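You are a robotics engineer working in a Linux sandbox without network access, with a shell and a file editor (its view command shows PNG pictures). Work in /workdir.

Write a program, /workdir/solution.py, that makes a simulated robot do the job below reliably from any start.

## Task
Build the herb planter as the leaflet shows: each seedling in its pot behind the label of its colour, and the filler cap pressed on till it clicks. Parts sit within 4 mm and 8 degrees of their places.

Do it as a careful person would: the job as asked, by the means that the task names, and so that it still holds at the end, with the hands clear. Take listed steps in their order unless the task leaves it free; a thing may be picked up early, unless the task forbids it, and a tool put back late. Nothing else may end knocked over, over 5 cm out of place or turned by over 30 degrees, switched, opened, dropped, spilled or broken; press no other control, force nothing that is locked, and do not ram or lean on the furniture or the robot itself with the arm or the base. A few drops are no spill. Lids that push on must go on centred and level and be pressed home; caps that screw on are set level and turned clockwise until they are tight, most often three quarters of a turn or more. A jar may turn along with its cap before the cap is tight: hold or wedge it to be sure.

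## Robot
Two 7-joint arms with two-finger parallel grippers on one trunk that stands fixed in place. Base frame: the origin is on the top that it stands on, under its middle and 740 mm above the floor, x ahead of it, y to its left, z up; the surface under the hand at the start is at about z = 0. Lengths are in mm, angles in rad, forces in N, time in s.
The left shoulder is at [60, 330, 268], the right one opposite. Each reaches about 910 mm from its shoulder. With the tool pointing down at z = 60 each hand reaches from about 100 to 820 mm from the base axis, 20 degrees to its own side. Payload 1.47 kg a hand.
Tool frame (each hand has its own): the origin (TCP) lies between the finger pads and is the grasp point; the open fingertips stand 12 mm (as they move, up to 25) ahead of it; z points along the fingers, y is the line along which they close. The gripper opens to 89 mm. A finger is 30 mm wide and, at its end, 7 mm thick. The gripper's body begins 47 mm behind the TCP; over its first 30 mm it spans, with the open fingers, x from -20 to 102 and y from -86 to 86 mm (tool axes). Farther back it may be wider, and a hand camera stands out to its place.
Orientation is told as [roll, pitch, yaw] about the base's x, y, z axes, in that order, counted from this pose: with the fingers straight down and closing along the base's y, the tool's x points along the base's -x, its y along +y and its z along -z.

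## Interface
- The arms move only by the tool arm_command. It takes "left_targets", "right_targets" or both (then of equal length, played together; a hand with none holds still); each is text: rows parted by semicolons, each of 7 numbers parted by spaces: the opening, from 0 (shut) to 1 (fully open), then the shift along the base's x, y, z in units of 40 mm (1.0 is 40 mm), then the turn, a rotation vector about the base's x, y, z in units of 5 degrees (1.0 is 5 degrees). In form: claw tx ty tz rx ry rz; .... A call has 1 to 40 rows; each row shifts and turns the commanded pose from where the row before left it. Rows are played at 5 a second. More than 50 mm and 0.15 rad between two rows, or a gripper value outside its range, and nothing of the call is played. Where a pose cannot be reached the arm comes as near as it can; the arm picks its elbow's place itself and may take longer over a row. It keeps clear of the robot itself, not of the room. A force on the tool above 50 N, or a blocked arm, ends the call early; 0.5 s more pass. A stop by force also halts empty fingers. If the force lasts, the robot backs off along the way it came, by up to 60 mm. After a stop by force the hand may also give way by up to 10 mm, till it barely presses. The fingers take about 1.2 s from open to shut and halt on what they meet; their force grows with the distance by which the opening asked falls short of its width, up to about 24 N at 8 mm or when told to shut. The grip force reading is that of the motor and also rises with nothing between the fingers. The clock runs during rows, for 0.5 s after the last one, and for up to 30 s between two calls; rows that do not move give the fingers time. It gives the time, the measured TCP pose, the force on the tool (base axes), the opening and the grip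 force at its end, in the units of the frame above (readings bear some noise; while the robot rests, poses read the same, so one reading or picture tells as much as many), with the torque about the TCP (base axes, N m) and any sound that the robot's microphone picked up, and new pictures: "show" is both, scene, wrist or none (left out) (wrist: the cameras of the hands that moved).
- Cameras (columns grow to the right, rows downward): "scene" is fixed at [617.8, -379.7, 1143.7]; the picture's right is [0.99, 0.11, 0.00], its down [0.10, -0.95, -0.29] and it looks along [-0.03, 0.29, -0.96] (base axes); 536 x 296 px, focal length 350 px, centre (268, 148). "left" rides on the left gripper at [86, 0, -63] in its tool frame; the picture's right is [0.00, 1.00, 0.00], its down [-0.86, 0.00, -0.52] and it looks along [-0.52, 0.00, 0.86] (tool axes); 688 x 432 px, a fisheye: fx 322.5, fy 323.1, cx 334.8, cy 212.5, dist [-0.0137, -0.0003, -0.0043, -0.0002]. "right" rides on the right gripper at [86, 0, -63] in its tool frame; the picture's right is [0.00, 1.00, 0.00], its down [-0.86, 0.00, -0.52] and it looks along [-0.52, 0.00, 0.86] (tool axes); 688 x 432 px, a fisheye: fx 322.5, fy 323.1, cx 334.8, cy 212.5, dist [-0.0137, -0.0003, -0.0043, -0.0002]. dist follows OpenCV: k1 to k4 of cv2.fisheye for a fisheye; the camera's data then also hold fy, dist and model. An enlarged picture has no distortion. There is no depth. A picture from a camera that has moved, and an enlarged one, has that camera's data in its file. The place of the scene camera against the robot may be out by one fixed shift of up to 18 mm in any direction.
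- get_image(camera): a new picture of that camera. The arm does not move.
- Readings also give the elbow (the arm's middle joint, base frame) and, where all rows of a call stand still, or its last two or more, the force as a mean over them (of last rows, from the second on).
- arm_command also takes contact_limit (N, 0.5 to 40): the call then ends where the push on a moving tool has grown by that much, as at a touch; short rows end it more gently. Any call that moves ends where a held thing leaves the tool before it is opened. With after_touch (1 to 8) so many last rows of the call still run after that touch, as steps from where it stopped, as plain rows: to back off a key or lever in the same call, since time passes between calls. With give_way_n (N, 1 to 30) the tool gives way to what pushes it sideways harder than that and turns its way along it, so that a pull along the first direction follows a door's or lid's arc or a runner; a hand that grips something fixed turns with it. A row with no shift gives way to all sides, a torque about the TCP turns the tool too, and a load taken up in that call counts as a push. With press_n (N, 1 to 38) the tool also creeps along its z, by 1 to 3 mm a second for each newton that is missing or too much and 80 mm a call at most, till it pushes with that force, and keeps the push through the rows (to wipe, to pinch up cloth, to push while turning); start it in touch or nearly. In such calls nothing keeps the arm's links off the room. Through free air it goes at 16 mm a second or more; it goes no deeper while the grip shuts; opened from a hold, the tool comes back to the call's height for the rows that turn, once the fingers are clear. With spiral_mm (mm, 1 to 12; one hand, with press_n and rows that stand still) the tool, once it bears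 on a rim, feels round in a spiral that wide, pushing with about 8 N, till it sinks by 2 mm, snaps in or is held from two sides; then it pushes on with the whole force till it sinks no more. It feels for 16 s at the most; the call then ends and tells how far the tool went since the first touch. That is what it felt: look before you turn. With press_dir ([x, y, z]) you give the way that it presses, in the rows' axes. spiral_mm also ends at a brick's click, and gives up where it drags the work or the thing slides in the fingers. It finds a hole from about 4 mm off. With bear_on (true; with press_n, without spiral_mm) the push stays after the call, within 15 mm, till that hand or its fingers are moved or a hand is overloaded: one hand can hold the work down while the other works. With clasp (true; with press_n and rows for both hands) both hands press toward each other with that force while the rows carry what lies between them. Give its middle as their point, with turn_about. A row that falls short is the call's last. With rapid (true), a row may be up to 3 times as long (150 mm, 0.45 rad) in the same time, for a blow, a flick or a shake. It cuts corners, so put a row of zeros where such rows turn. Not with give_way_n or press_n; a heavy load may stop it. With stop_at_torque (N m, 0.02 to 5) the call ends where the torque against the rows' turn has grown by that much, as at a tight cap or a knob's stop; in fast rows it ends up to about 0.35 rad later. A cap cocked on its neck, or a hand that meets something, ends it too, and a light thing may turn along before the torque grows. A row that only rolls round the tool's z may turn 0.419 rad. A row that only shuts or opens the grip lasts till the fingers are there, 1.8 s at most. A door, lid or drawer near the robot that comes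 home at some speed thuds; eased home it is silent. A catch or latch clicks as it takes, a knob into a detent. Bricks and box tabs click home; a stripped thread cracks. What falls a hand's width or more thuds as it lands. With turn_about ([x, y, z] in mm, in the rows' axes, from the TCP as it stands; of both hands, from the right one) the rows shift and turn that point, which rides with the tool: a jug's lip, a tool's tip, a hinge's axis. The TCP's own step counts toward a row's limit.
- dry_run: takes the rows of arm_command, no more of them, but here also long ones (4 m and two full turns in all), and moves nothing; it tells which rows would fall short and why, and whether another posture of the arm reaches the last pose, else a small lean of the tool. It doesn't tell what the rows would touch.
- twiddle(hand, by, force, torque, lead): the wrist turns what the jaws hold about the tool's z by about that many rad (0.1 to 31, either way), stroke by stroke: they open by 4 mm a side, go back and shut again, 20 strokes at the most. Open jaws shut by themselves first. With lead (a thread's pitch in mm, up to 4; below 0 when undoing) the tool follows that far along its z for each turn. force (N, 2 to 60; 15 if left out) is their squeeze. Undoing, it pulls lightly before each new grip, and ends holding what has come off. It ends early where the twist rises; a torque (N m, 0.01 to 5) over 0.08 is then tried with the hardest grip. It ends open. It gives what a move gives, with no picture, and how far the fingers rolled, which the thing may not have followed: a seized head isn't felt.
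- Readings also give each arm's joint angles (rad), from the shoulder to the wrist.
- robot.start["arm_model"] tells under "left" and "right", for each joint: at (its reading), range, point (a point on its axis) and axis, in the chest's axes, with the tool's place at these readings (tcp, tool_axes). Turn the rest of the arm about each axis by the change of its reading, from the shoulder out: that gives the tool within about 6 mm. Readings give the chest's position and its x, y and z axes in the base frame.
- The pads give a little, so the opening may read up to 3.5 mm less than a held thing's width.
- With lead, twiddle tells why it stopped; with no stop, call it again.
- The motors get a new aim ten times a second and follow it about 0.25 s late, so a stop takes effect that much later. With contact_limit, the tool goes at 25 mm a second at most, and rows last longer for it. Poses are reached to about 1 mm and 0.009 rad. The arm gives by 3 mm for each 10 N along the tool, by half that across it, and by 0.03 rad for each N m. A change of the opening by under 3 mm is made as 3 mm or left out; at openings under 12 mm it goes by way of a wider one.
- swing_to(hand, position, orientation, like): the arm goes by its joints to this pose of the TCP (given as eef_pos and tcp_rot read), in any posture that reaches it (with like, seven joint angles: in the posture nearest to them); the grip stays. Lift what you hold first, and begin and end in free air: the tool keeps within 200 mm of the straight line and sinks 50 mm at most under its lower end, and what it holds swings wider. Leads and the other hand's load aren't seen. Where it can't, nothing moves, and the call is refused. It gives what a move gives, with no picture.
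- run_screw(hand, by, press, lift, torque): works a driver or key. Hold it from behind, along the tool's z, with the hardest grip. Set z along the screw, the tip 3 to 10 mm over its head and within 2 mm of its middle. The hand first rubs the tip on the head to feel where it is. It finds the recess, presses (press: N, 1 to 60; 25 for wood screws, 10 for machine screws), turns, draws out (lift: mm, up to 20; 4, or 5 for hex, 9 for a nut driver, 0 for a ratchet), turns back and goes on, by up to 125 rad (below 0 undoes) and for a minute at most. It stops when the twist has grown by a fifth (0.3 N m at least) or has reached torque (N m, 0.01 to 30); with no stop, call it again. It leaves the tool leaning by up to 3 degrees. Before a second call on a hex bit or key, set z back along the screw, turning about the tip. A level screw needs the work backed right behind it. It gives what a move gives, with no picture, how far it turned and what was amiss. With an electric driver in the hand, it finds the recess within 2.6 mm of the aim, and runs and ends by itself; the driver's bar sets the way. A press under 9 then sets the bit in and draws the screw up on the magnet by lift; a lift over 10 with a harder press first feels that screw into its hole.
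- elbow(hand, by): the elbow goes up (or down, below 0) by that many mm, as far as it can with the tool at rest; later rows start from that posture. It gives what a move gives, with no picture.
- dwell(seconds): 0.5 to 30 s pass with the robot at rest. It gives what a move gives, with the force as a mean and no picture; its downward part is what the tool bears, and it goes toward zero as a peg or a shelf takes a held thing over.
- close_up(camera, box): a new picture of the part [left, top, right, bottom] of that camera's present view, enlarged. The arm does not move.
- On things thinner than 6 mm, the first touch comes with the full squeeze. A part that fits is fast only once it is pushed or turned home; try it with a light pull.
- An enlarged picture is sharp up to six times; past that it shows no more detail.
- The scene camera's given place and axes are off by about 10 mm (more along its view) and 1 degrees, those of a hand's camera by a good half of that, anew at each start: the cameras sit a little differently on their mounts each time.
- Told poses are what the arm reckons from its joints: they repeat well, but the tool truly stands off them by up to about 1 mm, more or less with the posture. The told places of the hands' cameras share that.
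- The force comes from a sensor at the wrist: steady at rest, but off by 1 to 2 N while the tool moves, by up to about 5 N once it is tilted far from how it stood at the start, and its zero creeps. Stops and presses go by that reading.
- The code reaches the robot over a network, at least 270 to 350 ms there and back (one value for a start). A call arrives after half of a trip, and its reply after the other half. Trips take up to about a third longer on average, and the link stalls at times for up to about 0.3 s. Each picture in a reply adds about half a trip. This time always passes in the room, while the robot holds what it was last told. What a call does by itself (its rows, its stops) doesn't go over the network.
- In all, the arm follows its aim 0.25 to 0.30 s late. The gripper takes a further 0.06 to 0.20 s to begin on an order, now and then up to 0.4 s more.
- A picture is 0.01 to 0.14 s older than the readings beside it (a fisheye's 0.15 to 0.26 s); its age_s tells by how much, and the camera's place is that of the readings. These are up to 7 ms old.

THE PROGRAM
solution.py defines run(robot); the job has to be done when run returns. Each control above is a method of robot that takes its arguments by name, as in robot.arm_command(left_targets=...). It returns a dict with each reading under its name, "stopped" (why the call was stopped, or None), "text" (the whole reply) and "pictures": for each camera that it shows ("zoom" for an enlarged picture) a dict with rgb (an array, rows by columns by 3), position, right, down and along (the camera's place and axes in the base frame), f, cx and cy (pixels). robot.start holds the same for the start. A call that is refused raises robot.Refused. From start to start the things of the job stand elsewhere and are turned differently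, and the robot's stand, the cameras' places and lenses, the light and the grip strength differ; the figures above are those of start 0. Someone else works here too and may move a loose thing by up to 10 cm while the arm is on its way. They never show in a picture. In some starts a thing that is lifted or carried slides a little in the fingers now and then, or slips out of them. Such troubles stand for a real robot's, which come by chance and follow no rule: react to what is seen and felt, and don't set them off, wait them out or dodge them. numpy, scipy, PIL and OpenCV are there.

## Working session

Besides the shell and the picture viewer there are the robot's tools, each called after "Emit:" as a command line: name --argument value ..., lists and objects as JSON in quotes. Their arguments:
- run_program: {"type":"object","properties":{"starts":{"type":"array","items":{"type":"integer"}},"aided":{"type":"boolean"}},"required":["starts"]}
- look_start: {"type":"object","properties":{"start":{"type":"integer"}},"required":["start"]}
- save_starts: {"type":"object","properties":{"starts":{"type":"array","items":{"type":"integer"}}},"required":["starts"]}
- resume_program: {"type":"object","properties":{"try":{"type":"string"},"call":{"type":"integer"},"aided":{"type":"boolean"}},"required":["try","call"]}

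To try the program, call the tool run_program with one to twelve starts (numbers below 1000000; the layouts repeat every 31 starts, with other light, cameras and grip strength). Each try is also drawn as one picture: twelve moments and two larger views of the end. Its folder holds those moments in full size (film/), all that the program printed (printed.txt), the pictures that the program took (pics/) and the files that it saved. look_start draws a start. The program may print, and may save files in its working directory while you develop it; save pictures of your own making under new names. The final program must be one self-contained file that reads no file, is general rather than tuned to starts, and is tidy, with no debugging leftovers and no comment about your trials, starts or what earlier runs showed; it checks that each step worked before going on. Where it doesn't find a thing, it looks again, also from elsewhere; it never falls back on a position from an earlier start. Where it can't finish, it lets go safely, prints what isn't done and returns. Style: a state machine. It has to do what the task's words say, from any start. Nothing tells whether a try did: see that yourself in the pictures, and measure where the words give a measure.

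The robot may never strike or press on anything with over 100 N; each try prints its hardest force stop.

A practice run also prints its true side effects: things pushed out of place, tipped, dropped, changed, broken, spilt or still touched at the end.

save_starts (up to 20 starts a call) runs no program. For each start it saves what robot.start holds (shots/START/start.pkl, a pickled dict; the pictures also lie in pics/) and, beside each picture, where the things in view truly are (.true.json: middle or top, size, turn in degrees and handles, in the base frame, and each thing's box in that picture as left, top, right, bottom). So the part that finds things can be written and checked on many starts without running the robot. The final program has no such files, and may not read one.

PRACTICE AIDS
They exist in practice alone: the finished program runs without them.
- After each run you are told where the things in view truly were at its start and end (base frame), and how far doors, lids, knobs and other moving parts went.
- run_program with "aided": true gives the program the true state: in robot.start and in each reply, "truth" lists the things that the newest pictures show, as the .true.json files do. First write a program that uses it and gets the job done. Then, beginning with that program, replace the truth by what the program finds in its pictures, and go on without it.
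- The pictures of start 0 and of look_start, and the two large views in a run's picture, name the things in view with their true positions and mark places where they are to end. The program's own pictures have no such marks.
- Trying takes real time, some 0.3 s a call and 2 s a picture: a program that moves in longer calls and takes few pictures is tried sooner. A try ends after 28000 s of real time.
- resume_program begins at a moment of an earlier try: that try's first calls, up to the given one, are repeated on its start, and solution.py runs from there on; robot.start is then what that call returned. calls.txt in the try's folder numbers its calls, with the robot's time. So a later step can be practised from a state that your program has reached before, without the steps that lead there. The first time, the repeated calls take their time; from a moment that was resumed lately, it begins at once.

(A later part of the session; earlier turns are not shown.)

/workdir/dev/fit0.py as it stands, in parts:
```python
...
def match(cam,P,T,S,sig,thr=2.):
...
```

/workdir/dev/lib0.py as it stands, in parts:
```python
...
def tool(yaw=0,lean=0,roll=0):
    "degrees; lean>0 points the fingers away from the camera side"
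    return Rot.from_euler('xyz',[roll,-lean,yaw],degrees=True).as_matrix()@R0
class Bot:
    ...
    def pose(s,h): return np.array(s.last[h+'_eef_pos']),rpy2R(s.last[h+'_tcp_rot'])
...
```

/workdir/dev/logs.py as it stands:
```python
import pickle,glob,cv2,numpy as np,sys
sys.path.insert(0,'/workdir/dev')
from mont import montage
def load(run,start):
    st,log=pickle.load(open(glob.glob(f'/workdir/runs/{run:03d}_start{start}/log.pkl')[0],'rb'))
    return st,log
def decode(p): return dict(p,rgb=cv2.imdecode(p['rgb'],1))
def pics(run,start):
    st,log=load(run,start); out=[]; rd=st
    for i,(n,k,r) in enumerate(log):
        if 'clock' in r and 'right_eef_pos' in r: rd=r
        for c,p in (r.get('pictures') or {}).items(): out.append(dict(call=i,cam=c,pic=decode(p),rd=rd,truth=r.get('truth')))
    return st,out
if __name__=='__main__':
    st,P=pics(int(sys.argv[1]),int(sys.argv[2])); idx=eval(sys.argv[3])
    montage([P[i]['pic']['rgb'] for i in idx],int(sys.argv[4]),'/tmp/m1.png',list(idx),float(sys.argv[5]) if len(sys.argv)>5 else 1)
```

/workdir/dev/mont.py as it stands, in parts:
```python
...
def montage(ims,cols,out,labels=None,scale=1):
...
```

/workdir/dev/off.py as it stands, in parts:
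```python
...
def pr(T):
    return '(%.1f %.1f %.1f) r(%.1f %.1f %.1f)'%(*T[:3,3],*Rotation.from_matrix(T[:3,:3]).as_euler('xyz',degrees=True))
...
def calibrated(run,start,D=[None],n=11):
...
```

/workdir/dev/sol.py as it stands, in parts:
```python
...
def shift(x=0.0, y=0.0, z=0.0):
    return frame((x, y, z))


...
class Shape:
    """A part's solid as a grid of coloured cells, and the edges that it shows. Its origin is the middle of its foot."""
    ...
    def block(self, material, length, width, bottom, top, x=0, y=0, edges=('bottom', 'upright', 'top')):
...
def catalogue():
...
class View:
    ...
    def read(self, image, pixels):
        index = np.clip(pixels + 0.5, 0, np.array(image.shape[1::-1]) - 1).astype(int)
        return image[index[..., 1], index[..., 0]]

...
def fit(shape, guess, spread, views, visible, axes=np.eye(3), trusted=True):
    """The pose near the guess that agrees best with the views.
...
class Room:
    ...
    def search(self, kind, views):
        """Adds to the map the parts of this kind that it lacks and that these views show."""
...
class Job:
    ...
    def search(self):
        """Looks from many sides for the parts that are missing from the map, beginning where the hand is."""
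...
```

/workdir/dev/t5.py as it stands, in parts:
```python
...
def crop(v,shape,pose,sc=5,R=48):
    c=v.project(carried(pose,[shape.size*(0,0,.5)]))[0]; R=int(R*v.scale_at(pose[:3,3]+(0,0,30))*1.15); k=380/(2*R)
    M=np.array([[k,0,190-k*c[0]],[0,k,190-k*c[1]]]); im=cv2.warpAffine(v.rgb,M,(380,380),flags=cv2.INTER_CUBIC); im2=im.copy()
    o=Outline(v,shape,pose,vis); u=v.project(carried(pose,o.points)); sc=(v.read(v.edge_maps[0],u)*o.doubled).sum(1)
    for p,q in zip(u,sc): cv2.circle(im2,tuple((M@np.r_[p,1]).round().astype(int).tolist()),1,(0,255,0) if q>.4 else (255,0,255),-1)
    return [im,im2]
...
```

```bash
cd /workdir/dev && for s in 11 2; do echo == $s; awk '/plan green label/{f=1} f' ../runs/010_start$s/trace.txt | grep -v '> ' | cut -c1-230 | head -75; done
```

```text
== 11
[261  528s p89] plan green label [ 692. -118.   31.] cost 1.1 w 38 take (692.2 -120.6 63.1) r(0.1 9.9 -90.3) leave (330.0 -323.6 100.7) r(0.1 10.0 -90.1) [0] 17
[263  534s p90] look (692.0 -118.6 10.3) r(0.7 -0.1 0.0) E0.45 C0.83 truth [692.0, -119.0, 31.0] yaw 0.0 tilt 0
[265  537s p91] look (692.4 -120.6 8.7) r(-1.5 -0.5 -0.1) E0.62 C0.85 truth [692.0, -119.0, 31.0] yaw 0.0 tilt 0
[265  537s p91] both (692.3 -120.9 7.9) r(-1.3 -0.5 -0.0)
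[267  541s p91] descend 30.0 left -0.5 F [-0.5 -0.3 -0.1]  None
[268  544s p91] shut 38.1 27.4 F [-0.4 -0.4  0.2] off [ 0.7  -0.45 -0.34]
[269  544s p92] held (-0.4 0.2 0.0) r(0.3 -0.2 -0.3) E0.37 C0.86 TRUE-est [ 1.7 -0.4 -1.8] tilt 1/1
[271  546s p93] in hand still E0.55 C0.85 best E0.55 C0.85 (-0.0 0.0 -0.0) r(-0.0 0.0 0.0) w 38.1 27.7 TRUE-est [ 1.7  0.  -1.6] tilt 1/1
[273  552s p94] in hand still E0.56 C0.85 best E0.56 C0.85 (-0.0 -0.0 0.0) r(-0.0 0.0 -0.0) w 38.1 27.0 TRUE-est [ 1.7 -0.5 -2. ] tilt 2/0
[273  552s p94] planter (424.7 -283.1 43.0) r(0.0 0.4 -0.5) E0.61 C0.76
[273  552s p94] miss [-1.11  1.97 -7.07] askew 0.8
[275  554s p95] in hand still E0.52 C0.84 best E0.52 C0.84 (-0.0 -0.0 0.0) r(0.0 0.0 0.0) w 38.1 27.2 TRUE-est [ 1.8 -0.2 -2.2] tilt 2/0
[275  554s p95] planter (425.0 -283.1 43.0) r(0.3 0.5 -0.7) E0.63 C0.72
[275  554s p95] miss [-0.29  0.42  0.15] askew 0.4
[277  559s p95] descend 21.6 left 12.5 F [-0.7 -0.3  0.5] stopped in row 8 (right hand): the force on the tool changed by as muc None
[278  565s p95] spiral [-0.04  2.66 -3.97] [-0.6 -0.3  0.6] stopped in row 5 (right hand): it sank and bears again, or is held from two sides; the commanded pose is now the measured one .712, -2.269] | the right tool went since th
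[278  565s p95] insert early 0.0 short -4.0
[281  569s p96] planter (424.9 -283.5 42.2) r(0.2 0.3 -0.2) E0.66 C0.80
[281  569s p96] check (-0.6 1.5 -1.8) r(-4.4 -0.4 -0.8) E0.53 C0.67 truth [329.0, -314.0, 69.0] yaw -1.0 tilt 3
[282  569s p96] plan purple label [692.  72.  31.] cost 3.7 w 38 take (692.4 64.8 64.7) r(0.0 29.5 -89.4) leave (400.0 -327.8 103.1) r(-0.3 30.2 -90.4) [0] 4
[283  576s p96] travel [692.41  64.84 149.67] top 169.943350140518 off 0.9937587794135953 None [282.2, -164.0, 376.1]
[284  576s p97] look (691.9 67.1 9.7) r(-4.1 -0.2 0.1) E0.60 C0.80 truth [692.0, 71.0, 31.0] yaw 0.0 tilt 0
[286  578s p98] look (692.2 67.6 8.7) r(-3.8 -0.6 -0.8) E0.56 C0.60 truth [692.0, 71.0, 31.0] yaw 0.0 tilt 0
[286  578s p98] both (692.2 67.4 8.0) r(-3.6 -0.6 -0.5)
[288  583s p98] descend 28.6 left 0.1 F [-0.7 -0.2 -0.2]  None
[289  585s p98] shut 38.1 27.8 F [-0.5 -0.3  0.2] off [0.22 0.01 0.47]
[290  585s p99] held (-0.2 0.7 0.3) r(0.0 -0.6 -0.1) E0.39 C0.57 TRUE-est [ 2.9  0.1 -0.8] tilt 0/4
[292  587s p100] in hand still E0.44 C0.58 best E0.44 C0.58 (-0.0 0.0 -0.0) r(-0.0 0.0 0.0) w 38.1 27.7 TRUE-est [ 2.7 -0.2 -0.6] tilt 0/4
[294  594s p101] in hand still E0.37 C0.85 best E0.37 C0.85 (0.0 -0.0 0.0) r(-0.0 0.0 -0.0) w 38.1 27.9 TRUE-est [ 3.1  0.1 -0.9] tilt 4/0
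[294  594s p101] planter (425.0 -283.6 41.4) r(0.4 0.2 -0.2) E0.57 C0.87
[294  594s p101] miss [ 1.02 -0.37 -9.42] askew 0.5
[296  596s p102] in hand still E0.38 C0.82 best E0.38 C0.82 (-0.0 -0.0 0.0) r(-0.0 0.0 0.0) w 38.1 27.6 TRUE-est [ 2.7  0.4 -1.1] tilt 4/0
[296  596s p102] planter (425.2 -283.7 41.5) r(0.2 0.2 -0.2) E0.60 C0.86
[296  596s p102] miss [-0.57  0.08 -0.24] askew 0.4
[298  601s p102] descend 21.7 left 14.8 F [-0.5 -0.2  0.3] stopped in row 6 (right hand): the force on the tool changed by as muc None
[299  606s p102] spiral [-1.87  3.66 -1.92] [-1.  -0.4  0.7] stopped in row 5 (right hand): it sank and bears again, or is held from two sides; the commanded pose is now the measured one .236, -2.094] | the right tool went since t
[299  606s p102] insert early 0.0 short -1.9
[302  610s p103] planter (425.0 -283.3 41.5) r(0.4 0.3 -0.2) E0.61 C0.87
[302  610s p103] check (-1.6 -0.4 -0.3) r(-6.9 -0.6 -0.2) E0.57 C0.87 truth [398.0, -315.0, 69.0] yaw 0.0 tilt 5
[305  617s p104] planter (424.6 -283.3 40.9) r(0.4 0.2 -0.2) E0.72 C0.87
[305  617s p104] check (-1.5 6.3 0.1) r(2.1 -0.3 -0.1) E0.62 C0.69 truth [398.0, -315.0, 69.0] yaw 0.0 tilt 5
[308  623s p105] planter (425.2 -282.6 41.4) r(0.2 0.1 -0.1) E0.57 C0.90
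[308  623s p105] check (-2.1 5.2 0.8) r(1.8 0.4 -0.2) E0.61 C0.71 truth [398.0, -315.0, 69.0] yaw 0.0 tilt 5
[312  632s p106] plan purple label [ 398. -315.   69.] cost 0.6 w 38 take (398.5 -316.2 99.4) r(0.5 -2.0 89.7) leave (400.2 -319.7 98.6) r(0.1 -0.2 89.9) [0] 19
[314  640s p107] look (398.5 -311.7 47.0) r(4.5 -0.6 -0.5) E0.54 C0.54 truth [398.0, -315.0, 69.0] yaw 0.0 tilt 5
[316  643s p108] look (398.1 -310.0 46.2) r(5.5 -0.5 -0.6) E0.65 C0.77 truth [398.0, -315.0, 69.0] yaw 0.0 tilt 5
[316  643s p108] both (398.2 -310.9 46.8) r(5.2 -0.5 -0.6)
[318  647s p108] descend 28.4 left -0.5 F [-0.3 -0.3  0. ]  None
[319  649s p108] shut 38.1 28.7 F [-0.6 -0.3  0.3] off [ 0.49 -0.07 -0.25]
[320  649s p109] held (-0.6 0.1 0.1) r(0.1 -0.0 -0.0) E0.42 C0.36 TRUE-est [ 2.  -0.3 -1.5] tilt 5/5
[322  652s p110] in hand still E0.68 C0.33 best E0.68 C0.33 (0.0 -0.0 0.0) r(0.0 0.0 -0.0) w 38.1 28.0 TRUE-est [ 2.2  0.2 -1.4] tilt 5/5
[324  655s p111] in hand still E0.59 C0.44 best E0.59 C0.44 (0.0 -0.0 0.0) r(-0.0 0.0 0.0) w 38.1 27.7 TRUE-est [ 1.4 -0.1 -1.2] tilt 1/1
[324  655s p111] planter (424.9 -283.0 41.9) r(0.2 0.1 -0.2) E0.68 C0.85
[324  655s p111] miss [ 0.01 -0.53 -8.09] askew 0.6
[326  657s p112] in hand still E0.60 C0.44 best E0.60 C0.44 (0.0 0.0 0.0) r(0.0 0.0 -0.0) w 38.1 27.9 TRUE-est [ 1.6  0.1 -1.6] tilt 1/1
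[326  657s p112] planter (424.8 -283.0 42.0) r(0.2 -0.0 -0.2) E0.69 C0.82
[326  657s p112] miss [-0.26  0.26 -0.55] askew 0.7
[328  663s p112] descend 21.9 left 1.1 F [-0.5 -0.3  0.6] stopped in row 11 (right hand): the force on the tool changed by as mu None
[328  663s p112] insert early 0.0 short -1.4
[331  667s p113] planter (425.2 -283.4 41.7) r(0.1 -0.0 -0.2) E0.67 C0.90
[331  667s p113] check (-0.1 1.2 -1.1) r(1.3 0.2 1.0) E0.57 C0.53 truth [400.0, -321.0, 69.0] yaw 1.0 tilt 0
[332  667s p113] plan yellow label [692. -24.  31.] cost 1.9 w 38 take (692.0 -28.2 64.5) r(0.4 18.7 -90.2) leave (470.1 -325.5 102.2) r(0.0 20.1 -90.2) [0] 13
[333  676s p113] travel [692.01 -28.23 149.5 ] top 167.9185947152999 off 2.448209745468888 None [278.1, -194.1, 418.9]
[334  676s p114] look (692.1 -24.5 8.7) r(0.3 0.4 180.0) E0.66 C0.85 truth [692.0, -24.0, 31.0] yaw 0.0 tilt 0
[336  679s p115] look (692.1 -24.7 7.4) r(-0.1 0.3 -179.8) E0.61 C0.90 truth [692.0, -24.0, 31.0] yaw 0.0 tilt 0
[336  679s p115] both (692.1 -24.7 7.3) r(-0.2 0.4 -179.9)
[338  684s p115] descend 29.4 left -0.0 F [-0.5 -0.4  0. ]  None
[339  686s p115] shut 38.1 26.8 F [-0.4  0.3  0.1] off [-0.37 -0.09  0.37]
[340  686s p116] held (-0.4 0.2 -0.0) r(-0.2 -0.4 0.2) E0.49 C0.83 TRUE-est [ 1.6  0.7 -2.3] tilt 1/1
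[342  688s p117] in hand still E0.65 C0.88 best E0.65 C0.88 (-0.0 -0.0 0.0) r(0.0 0.0 0.0) w 38.1 26.9 TRUE-est [ 1.2  0.3 -2.5] tilt 1/1
[344  694s p118] in hand still E0.63 C0.94 best E0.63 C0.94 (0.0 0.0 -0.0) r(-0.0 0.0 0.0) w 38.1 27.5 TRUE-est [ 1.2  0.4 -2.2] tilt 1/0
[344  694s p118] planter (424.9 -283.7 41.9) r(0.7 0.0 -0.1) E0.71 C0.83
[344  694s p118] miss [-0.91 -0.47 -9.09] askew 0.7
[346  696s p119] in hand still E0.56 C0.95 best E0.56 C0.95 (0.0 0.0 -0.0) r(0.0 0.0 -0.0) w 38.1 26.4 TRUE-est [ 1.7  0.3 -2.2] tilt 1/0
[346  696s p119] planter (424.7 -283.4 41.7) r(0.7 0.0 -0.2) E0.66 C0.80
== 2
[302  632s p103] plan green label [ 693. -120.   32.] cost 1.0 w 38 take (693.2 -122.3 63.9) r(0.0 -10.1 89.3) leave (336.2 -322.6 102.1) r(0.1 -10.2 90.3) [0] 17
[304  639s p104] look (693.0 -118.1 9.4) r(-1.5 0.4 -179.7) E0.55 C0.83 truth [692.0, -119.0, 31.0] yaw 0.0 tilt 0
[306  642s p105] look (693.0 -116.6 9.6) r(-2.0 0.5 179.3) E0.62 C0.81 truth [692.0, -119.0, 31.0] yaw 0.0 tilt 0
[306  642s p105] both (693.0 -117.9 10.8) r(-2.7 0.4 179.6)
[308  647s p105] descend 27.0 left -0.3 F [0.8 0.  0.1]  None
[309  649s p105] shut 38.1 27.5 F [0.7 0.2 0. ] off [-0.04  0.91 -0.1 ]
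[310  649s p106] held (-1.0 0.2 0.1) r(0.1 -0.0 -0.0) E0.35 C0.59 TRUE-est [0.4 1.4 0.7] tilt 0/3
[312  651s p107] in hand still E0.65 C0.44 best E0.65 C0.44 (0.0 0.0 0.0) r(0.0 0.0 0.0) w 38.1 28.2 TRUE-est [0.1 1.2 1.1] tilt 0/3
[313  657s p107] travel [ 336.16 -321.97  129.74] top 195.22067287681762 off 2.188141807899577 None [-46.9, -351.1, 545.1]
[314  657s p108] in hand still E0.56 C0.72 best E0.56 C0.72 (-0.0 0.0 -0.0) r(0.0 0.0 -0.0) w 38.1 28.0 TRUE-est [-0.3  0.4  0.3] tilt 2/0
[314  657s p108] planter (431.0 -282.2 42.6) r(0.1 -0.1 0.3) E0.66 C0.85
[314  657s p108] miss [-0.24 -0.51 -8.84] askew 0.4
[316  659s p109] in hand still E0.60 C0.72 best E0.60 C0.72 (0.0 -0.0 -0.0) r(0.0 0.0 0.0) w 38.1 27.5 TRUE-est [-0.6  0.8 -0.1] tilt 2/0
[316  659s p109] planter (430.8 -282.3 42.8) r(-0.0 -0.1 0.3) E0.67 C0.83
[316  659s p109] miss [ 0.21 -0.52 -0.12] askew 0.5
[318  664s p109] descend 21.5 left 16.0 F [0.4 0.2 0.7] stopped in row 6 (right hand): the force on the tool changed by as muc None
[319  670s p109] spiral [-3.02  0.59 -0.55] [0.8 0.7 0.6] stopped in row 5 (right hand): it sank and bears again, or is held from two sides; the commanded pose is now the measured one -5.411] | the right tool went since the first 
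[319  670s p109] insert early 0.0 short -0.5
[322  674s p110] planter (428.9 -282.6 42.4) r(-0.2 -0.2 0.2) E0.61 C0.76
[322  674s p110] check (-0.1 -2.7 -1.4) r(0.7 0.5 -0.1) E0.66 C0.76 truth [333.0, -318.0, 69.0] yaw 0.0 tilt 4
[323  674s p110] plan purple label [693.  70.  30.] cost 3.7 w 38 take (693.3 62.9 64.0) r(-0.0 -29.9 91.5) leave (403.8 -326.6 103.4) r(-0.2 -29.8 90.2) [0] 4
[324  681s p110] travel [693.3   62.89 148.95] top 170.930089075468 off 2.2994764312367275 None [307.1, -222.9, 396.2]
[325  681s p111] look (693.0 73.4 8.8) r(2.3 0.1 0.0) E0.60 C0.75 truth [692.0, 71.0, 31.0] yaw 0.0 tilt 0
[327  683s p112] look (693.5 74.6 10.0) r(3.0 -1.0 -0.6) E0.56 C0.62 truth [692.0, 71.0, 31.0] yaw 0.0 tilt 0
[327  683s p112] both (693.5 72.6 11.1) r(3.9 -0.9 -0.6)
[329  688s p112] descend 27.3 left 0.2 F [ 1.5  0.  -0.3]  None
[330  690s p112] shut 38.1 27.4 F [ 1.5 -0.1 -0.1] off [-0.29  0.36  0.38]
[331  690s p113] held (-0.5 0.4 0.0) r(-0.3 0.1 0.3) E0.26 C0.25 TRUE-est [0.9 1.8 0.7] tilt 1/4
[333  693s p114] in hand still E0.46 C0.33 best E0.46 C0.33 (-0.0 -0.0 0.0) r(-0.0 0.0 -0.0) w 38.1 26.9 TRUE-est [0.1 1.5 0.5] tilt 1/4
[335  699s p115] in hand still E0.50 C0.69 best E0.50 C0.69 (-0.0 0.0 0.0) r(-0.0 0.0 -0.0) w 38.1 27.6 TRUE-est [0.2 1.3 0.6] tilt 5/0
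[335  699s p115] planter (429.0 -282.5 42.7) r(-0.2 -0.2 0.2) E0.69 C0.85
[335  699s p115] miss [ 0.85  0.51 -8.92] askew 0.4
[337  701s p116] in hand still E0.45 C0.68 best E0.45 C0.68 (-0.0 0.0 -0.0) r(-0.0 0.0 0.0) w 38.1 27.8 TRUE-est [0.9 0.7 0.2] tilt 5/0
[337  701s p116] planter (429.2 -282.4 42.6) r(-0.2 -0.2 0.2) E0.67 C0.86
[337  701s p116] miss [-0.41 -0.17 -0.01] askew 0.5
[339  706s p116] descend 21.9 left 16.6 F [ 1.3 -0.2  0.3] stopped in row 6 (right hand): the force on the tool changed by as muc None
[340  714s p116] spiral [ 1.57 -2.79 -0.47] [ 1.  -0.1  0.3] stopped in row 5 (right hand): it sank and bears again, or is held from two sides; the commanded pose is now the measured one [2.094, -3.84] | the right tool went since 
[340  714s p116] insert early 0.0 short -0.5
[343  718s p117] planter (430.4 -282.4 42.4) r(-0.2 -0.2 0.2) E0.65 C0.85
[343  718s p117] check (-0.0 -4.7 -2.3) r(-10.5 -0.2 -0.2) E0.58 C0.86 truth [405.0, -323.0, 68.0] yaw 0.0 tilt 22
[346  725s p118] planter (430.1 -282.6 42.1) r(0.0 0.1 0.3) E0.66 C0.89
[346  725s p118] check (0.2 -1.5 -2.6) r(-5.7 -0.6 -1.0) E0.48 C0.89 truth [405.0, -323.0, 68.0] yaw 0.0 tilt 22
[347  725s p118] plan yellow label [693. -26.  31.] cost 1.8 w 38 take (692.9 -32.1 65.6) r(-0.1 -28.8 90.1) leave (475.4 -326.5 103.0) r(0.1 -30.0 90.2) [0] 13
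[349  732s p119] look (693.2 -22.1 9.4) r(-1.6 0.3 179.9) E0.61 C0.59 truth [692.0, -24.0, 31.0] yaw 0.0 tilt 0
[351  735s p120] look (692.8 -20.9 10.1) r(-2.6 0.4 179.5) E0.60 C0.40 truth [692.0, -24.0, 31.0] yaw 0.0 tilt 0
[351  735s p120] both (692.9 -22.2 10.8) r(-3.2 0.2 179.8)
[353  740s p120] descend 27.6 left -0.2 F [ 1.5 -0.3  0. ]  None
[354  741s p120] shut 38.1 28.1 F [ 1.5 -0.5  0.2] off [-0.62  1.07 -0.17]
[355  741s p121] held (-0.9 0.2 0.2) r(-0.0 -0.2 0.0) E0.39 C0.34 TRUE-est [0.9 0.8 0.3] tilt 0/3
[357  744s p122] in hand still E0.57 C0.33 best E0.57 C0.33 (0.0 -0.0 -0.0) r(0.0 0.0 -0.0) w 38.1 28.0 TRUE-est [0.2 0.9 0.7] tilt 0/3
[359  749s p123] in hand still E0.57 C0.64 best E0.57 C0.64 (-0.0 0.0 0.0) r(-0.0 0.0 -0.0) w 38.1 28.5 TRUE-est [0.9 0.3 0.2] tilt 3/0
[359  749s p123] planter (430.2 -282.5 42.7) r(-0.1 -0.1 0.4) E0.64 C0.83
[359  749s p123] miss [ 0.27  0.1  -7.84] askew 0.4
[361  752s p124] in hand still E0.58 C0.66 best E0.58 C0.66 (-0.0 0.0 -0.0) r(0.0 0.0 0.0) w 38.1 27.7 TRUE-est [ 0.5  0.8 -0.1] tilt 3/0
[361  752s p124] planter (430.3 -282.4 42.6) r(-0.1 -0.1 0.4) E0.65 C0.87
[361  752s p124] miss [-0.12  0.37 -0.35] askew 0.4
[363  756s p124] descend 21.8 left 16.0 F [ 1.3 -0.4  0.6] stopped in row 6 (right hand): the force on the tool changed by as muc None
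[364  762s p124] spiral [-2.61  3.79 -0.36] [ 1.3 -0.8  0.5] stopped in row 5 (right hand): it sank and bears again, or is held from two sides; the commanded pose is now the measured one [2.094, -3.84] | the right tool went since 
[364  762s p124] insert early 0.0 short -0.4
[367  766s p125] planter (428.9 -281.2 42.4) r(-0.2 -0.2 0.3) E0.64 C0.75
[367  766s p125] check (0.1 -3.0 -1.0) r(0.4 0.3 -0.6) E0.72 C0.71 truth [473.0, -316.0, 69.0] yaw 0.0 tilt 4
[368  766s p125] plan gauge [766.  25.  48.] cost 1.9 w 15 take (758.1 22.7 93.0) r(-0.7 30.4 -165.3) leave (525.1 -256.4 103.9) r(0.3 30.2 -164.6) [0] 57
[369  775s p125] travel [758.13  22.73 178.51] top 178.5081429245692 off 2.024545715835048 None [293.9, -235.1, 425.9]
[370  775s p126] look (768.2 24.3 9.7) r(-0.4 -1.9 -0.0) E0.62 C0.53 truth [765.0, 26.0, 48.0] yaw 0.0 tilt 0
[372  777s p127] look (766.7 23.9 9.7) r(-0.9 -0.9 -0.1) E0.64 C0.67 truth [765.0, 26.0, 48.0] yaw 0.0 tilt 0
[372  777s p127] both (766.4 23.2 9.5) r(-1.4 -0.7 -0.1)
[374  783s p127] descend 35.5 left 0.1 F [ 0.8 -0.8  0.8]  None
[375  784s p127] shut 14.7 27.5 F [ 0.5 -0.4  0.9] off [-1.22  0.36  0.33]
[376  784s p128] held (-0.1 0.3 -0.3) r(0.2 0.0 0.1) E0.46 C0.66 TRUE-est [-0.3 -1.8 -0.8] tilt 0/2
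[378  787s p129] in hand still E0.56 C0.72 best E0.56 C0.72 (0.0 0.0 0.0) r(0.0 0.0 -0.0) w 14.7 28.2 TRUE-est [-0.1 -1.8 -0.1] tilt 0/2
[379  792s p129] travel [ 524.64 -256.56  158.2 ] top 158.20180934534616 off 2.18185035889596 None [72.8, -311.1, 565.0]
[380  792s p130] in hand still E0.54 C0.86 best E0.54 C0.86 (-0.0 -0.0 -0.0) r(0.0 0.0 -0.0) w 14.7 27.7 TRUE-est [ 0.4 -1.4 -1. ] tilt 1/0
[380  792s p130] planter (428.8 -281.8 42.2) r(-0.4 -0.1 0.5) E0.70 C0.99
[380  792s p130] miss [  0.93  -0.61 -10.43] askew 0.2
[382  795s p131] in hand still E0.54 C0.86 best E0.54 C0.86 (0.0 -0.0 -0.0) r(0.0 0.0 -0.0) w 14.7 28.1 TRUE-est [ 0.4 -1.2 -0.9] tilt 1/0
```

```bash
cd /workdir/dev && cat > d2.py <<'EOF'
from off import *
from t5 import crop
K=catalogue(); ims=[]
for run,s,items in ((10,11,(('purple label',96,71),('purple label',97,71),('yellow label',114,-24))),(10,2,(('green label',104,-119),('purple label',111,71),('yellow label',119,-24)))):
    arms,V,m=calibrated(run,s); print(pr(m.pose))
    for name,k,y in items:
        S=K[name].shape; v=V[k]; P=shift(692,y,10)
        mm=fit(S,P,(2.5,2.5,2,1.5,1.5,2),[v],vis); print(name,k,pr(mm.pose),mm.edges)
        a=crop(v,S,P,R=26); b=crop(v,S,mm.pose,R=26); ims+=[a[0],a[1],b[1]]
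montage(ims,3,'/tmp/m1.png')
EOF
python d2.py
```

```text
(430.0 41.6 22.0) r(0.2 -0.1 0.0)
purple label 96 (692.5 67.3 9.9) r(-3.9 -1.0 0.2) 0.5467226122581904
purple label 97 (692.0 71.0 8.2) r(0.8 -0.2 -0.1) 0.4313036660901369
yellow label 114 (691.9 -25.1 7.7) r(-0.7 -0.1 0.0) 0.4769575964853474
(430.8 39.4 22.0) r(-0.1 -0.0 0.0)
green label 104 (692.8 -117.0 9.5) r(1.4 -0.2 -0.6) 0.48482671326204685
purple label 111 (693.4 74.0 9.9) r(2.0 -0.9 -0.3) 0.39675655470006105
yellow label 119 (692.8 -21.1 10.0) r(2.3 -0.4 -0.4) 0.4518128217807417
```

View /tmp/m1.png

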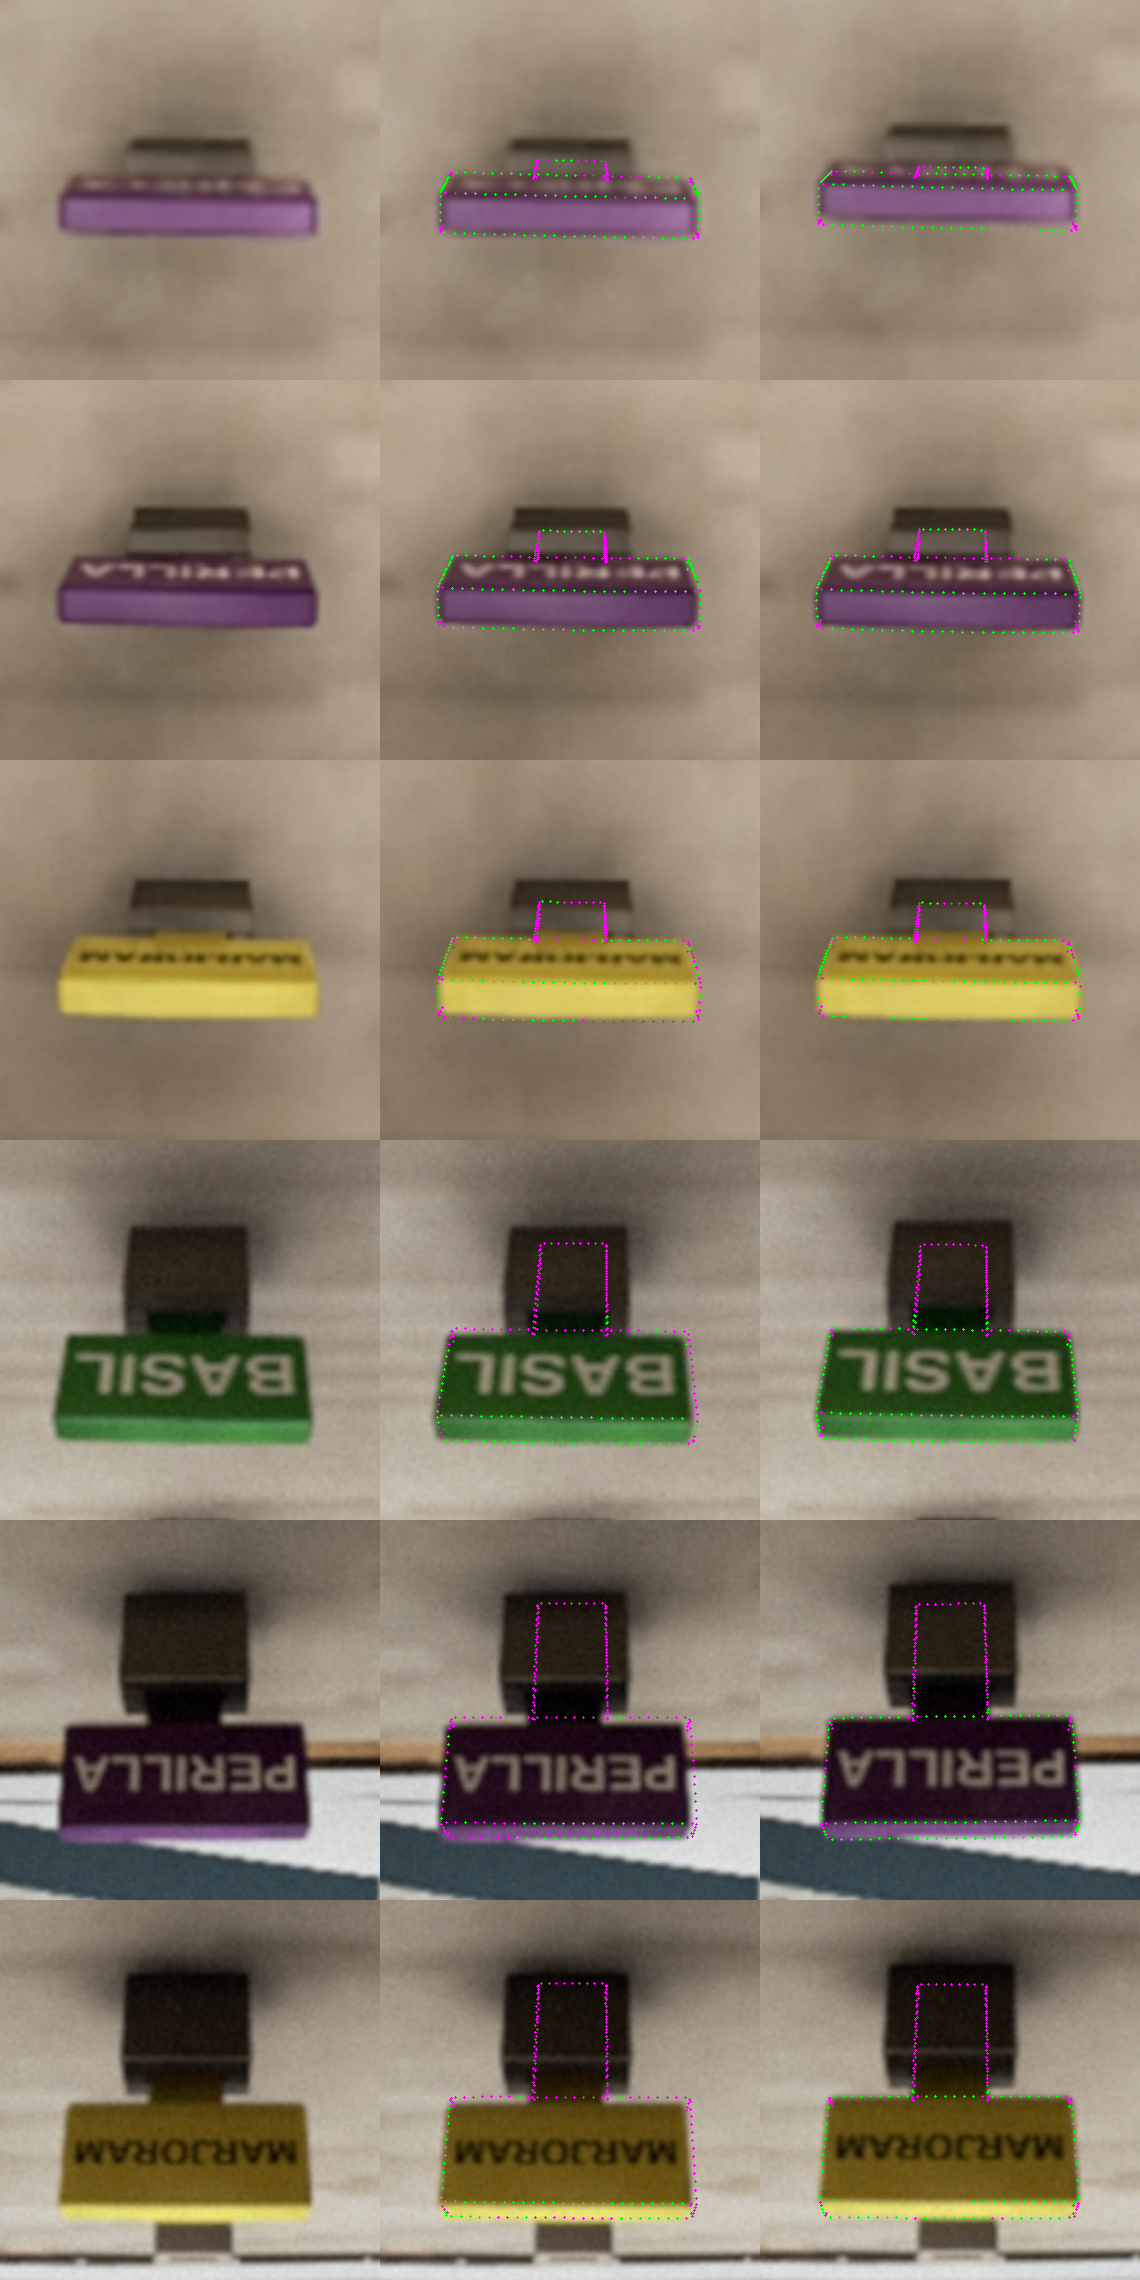

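```bash
cd /workdir/dev && cat > d3.py <<'EOF'
from off import *
import re,pickle
data=[]
for run,s in ((10,11),(10,2),(9,11)):
    arms,V,m=calibrated(run,s)
    tr=open(f'/workdir/runs/{run:03d}_start{s}/trace.txt').read().split('\n'); kind=None; first=set()
    for l in tr:
        mm=re.match(r'\[ *(\d+) +\d+s p(\d+)\] (.*)',l)
        if not mm: continue
        p=int(mm[2])-1; t=mm[3]
        if t.startswith('plan '): kind=re.match(r'plan ([a-z ]+?) \[',t)[1]
        if t.startswith('look') and 'label' in kind and 'truth [692' in t:
            c=eval(re.search(r'truth (\[.*?\])',t)[1]); data.append((kind,V[p],shift(c[0],c[1],10)))
print(len(data))
def mk(col,t,z0,z1,w): 
    return Shape(38,6,43).block(col,w,t,z0,z1)
for t,z0,z1,w in [(6,24,42,38),(5,24,42,38),(5,25,42,38),(4.5,25,42,38),(5.5,25,42,38),(5,26,42,38),(5,25.5,42,38),(5,25,42.5,38),(5,25,41.5,38),(4,25,42,38),(5,25,42,37.5),(5,25,42,38.5)]:
    E=[];D=[]
    for kind,v,P in data:
        mm=fit(mk(kind.split()[0],t,z0,z1,w),P,(1,1,.5,.05,.05,.5),[v],vis); E.append(mm.edges); D.append(mm.pose[:3,3]-P[:3,3])
    print(t,z0,z1,w,'E %.3f'%np.mean(E),np.mean(D,0),np.std(D,0))
EOF
python d3.py
```

```text
12
6 24 42 38 E 0.586 [ 0.35  0.32 -0.31] [0.47 0.7  0.21]
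5 24 42 38 E 0.617 [ 0.34  0.26 -0.07] [0.48 0.5  0.12]
5 25 42 38 E 0.615 [ 0.33 -0.05 -0.  ] [0.47 0.41 0.14]
4.5 25 42 38 E 0.545 [ 0.29 -0.27  0.03] [0.45 0.55 0.2 ]
5.5 25 42 38 E 0.652 [ 0.33 -0.   -0.06] [0.47 0.33 0.17]
5 26 42 38 E 0.560 [ 0.33 -0.05 -0.01] [0.47 0.52 0.1 ]
5 25.5 42 38 E 0.582 [ 0.33 -0.08  0.01] [0.47 0.48 0.12]
5 25 42.5 38 E 0.628 [ 0.34  0.1  -0.22] [0.47 0.5  0.17]
5 25 41.5 38 E 0.584 [ 0.33 -0.04  0.17] [0.47 0.35 0.23]
4 25 42 38 E 0.514 [ 0.27 -0.54 -0.  ] [0.46 0.47 0.2 ]
5 25 42 37.5 E 0.617 [ 0.3  -0.34  0.31] [0.43 0.69 0.24]
5 25 42 38.5 E 0.573 [ 0.27 -0.04 -0.09] [0.42 0.37 0.17]
```

```bash
cd /workdir/dev && sed -i 's/^for t,z0,z1,w in .*/for t,z0,z1,w in [(5.5,25,42,38),(6,25,42,38),(6,24.5,42,38),(5.5,24.5,42,38),(5.5,24.5,42,37.7),(5.6,24.7,42,37.8),(6,25,42,37.7),(5.5,25,42.3,37.8),(6,26,42,38)]:/' d3.py && python d3.py
cat > d4.py <<'EOF'
from off import *
from t5 import crop
K=catalogue(); ims=[]
S=Shape(38,6,42).block('plain',12,3,0,25,edges=('bottom','upright')).block('green',38,5.5,25,42)
for run,s,items in ((10,11,((91,92,-119),(91,94,-119),(115,116,-24),(115,118,-24))),(10,2,((105,106,-119),(112,113,71),(120,121,-24),(120,123,-24)))):
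    arms,V,m=calibrated(run,s)
    for k0,k,y in items:
        v=V[k]; P=v.tool@inv(V[k0].tool)@shift(692.4,y,10)
        mm=fit(S,P,(.7,.7,.5,.3,.3,.3),[v],vis)
        ims+=crop(v,S,mm.pose,R=26)
montage(ims,4,'/tmp/m1.png')
EOF
python d4.py
```

```text
12
5.5 25 42 38 E 0.652 [ 0.33 -0.   -0.06] [0.47 0.33 0.17]
6 25 42 38 E 0.621 [ 0.34  0.05 -0.19] [0.47 0.35 0.22]
6 24.5 42 38 E 0.619 [ 0.35  0.22 -0.27] [0.47 0.58 0.21]
5.5 24.5 42 38 E 0.659 [ 0.34  0.18 -0.15] [0.47 0.46 0.15]
5.5 24.5 42 37.7 E 0.673 [ 0.34  0.06 -0.  ] [0.47 0.36 0.14]
5.6 24.7 42 37.8 E 0.674 [ 0.34  0.05 -0.06] [0.47 0.34 0.16]
6 25 42 37.7 E 0.637 [ 0.33 -0.06 -0.05] [0.47 0.26 0.22]
5.5 25 42.3 37.8 E 0.670 [ 0.34  0.02 -0.14] [0.47 0.39 0.13]
6 26 42 38 E 0.584 [ 0.34 -0.01 -0.1 ] [0.47 0.48 0.14]
```

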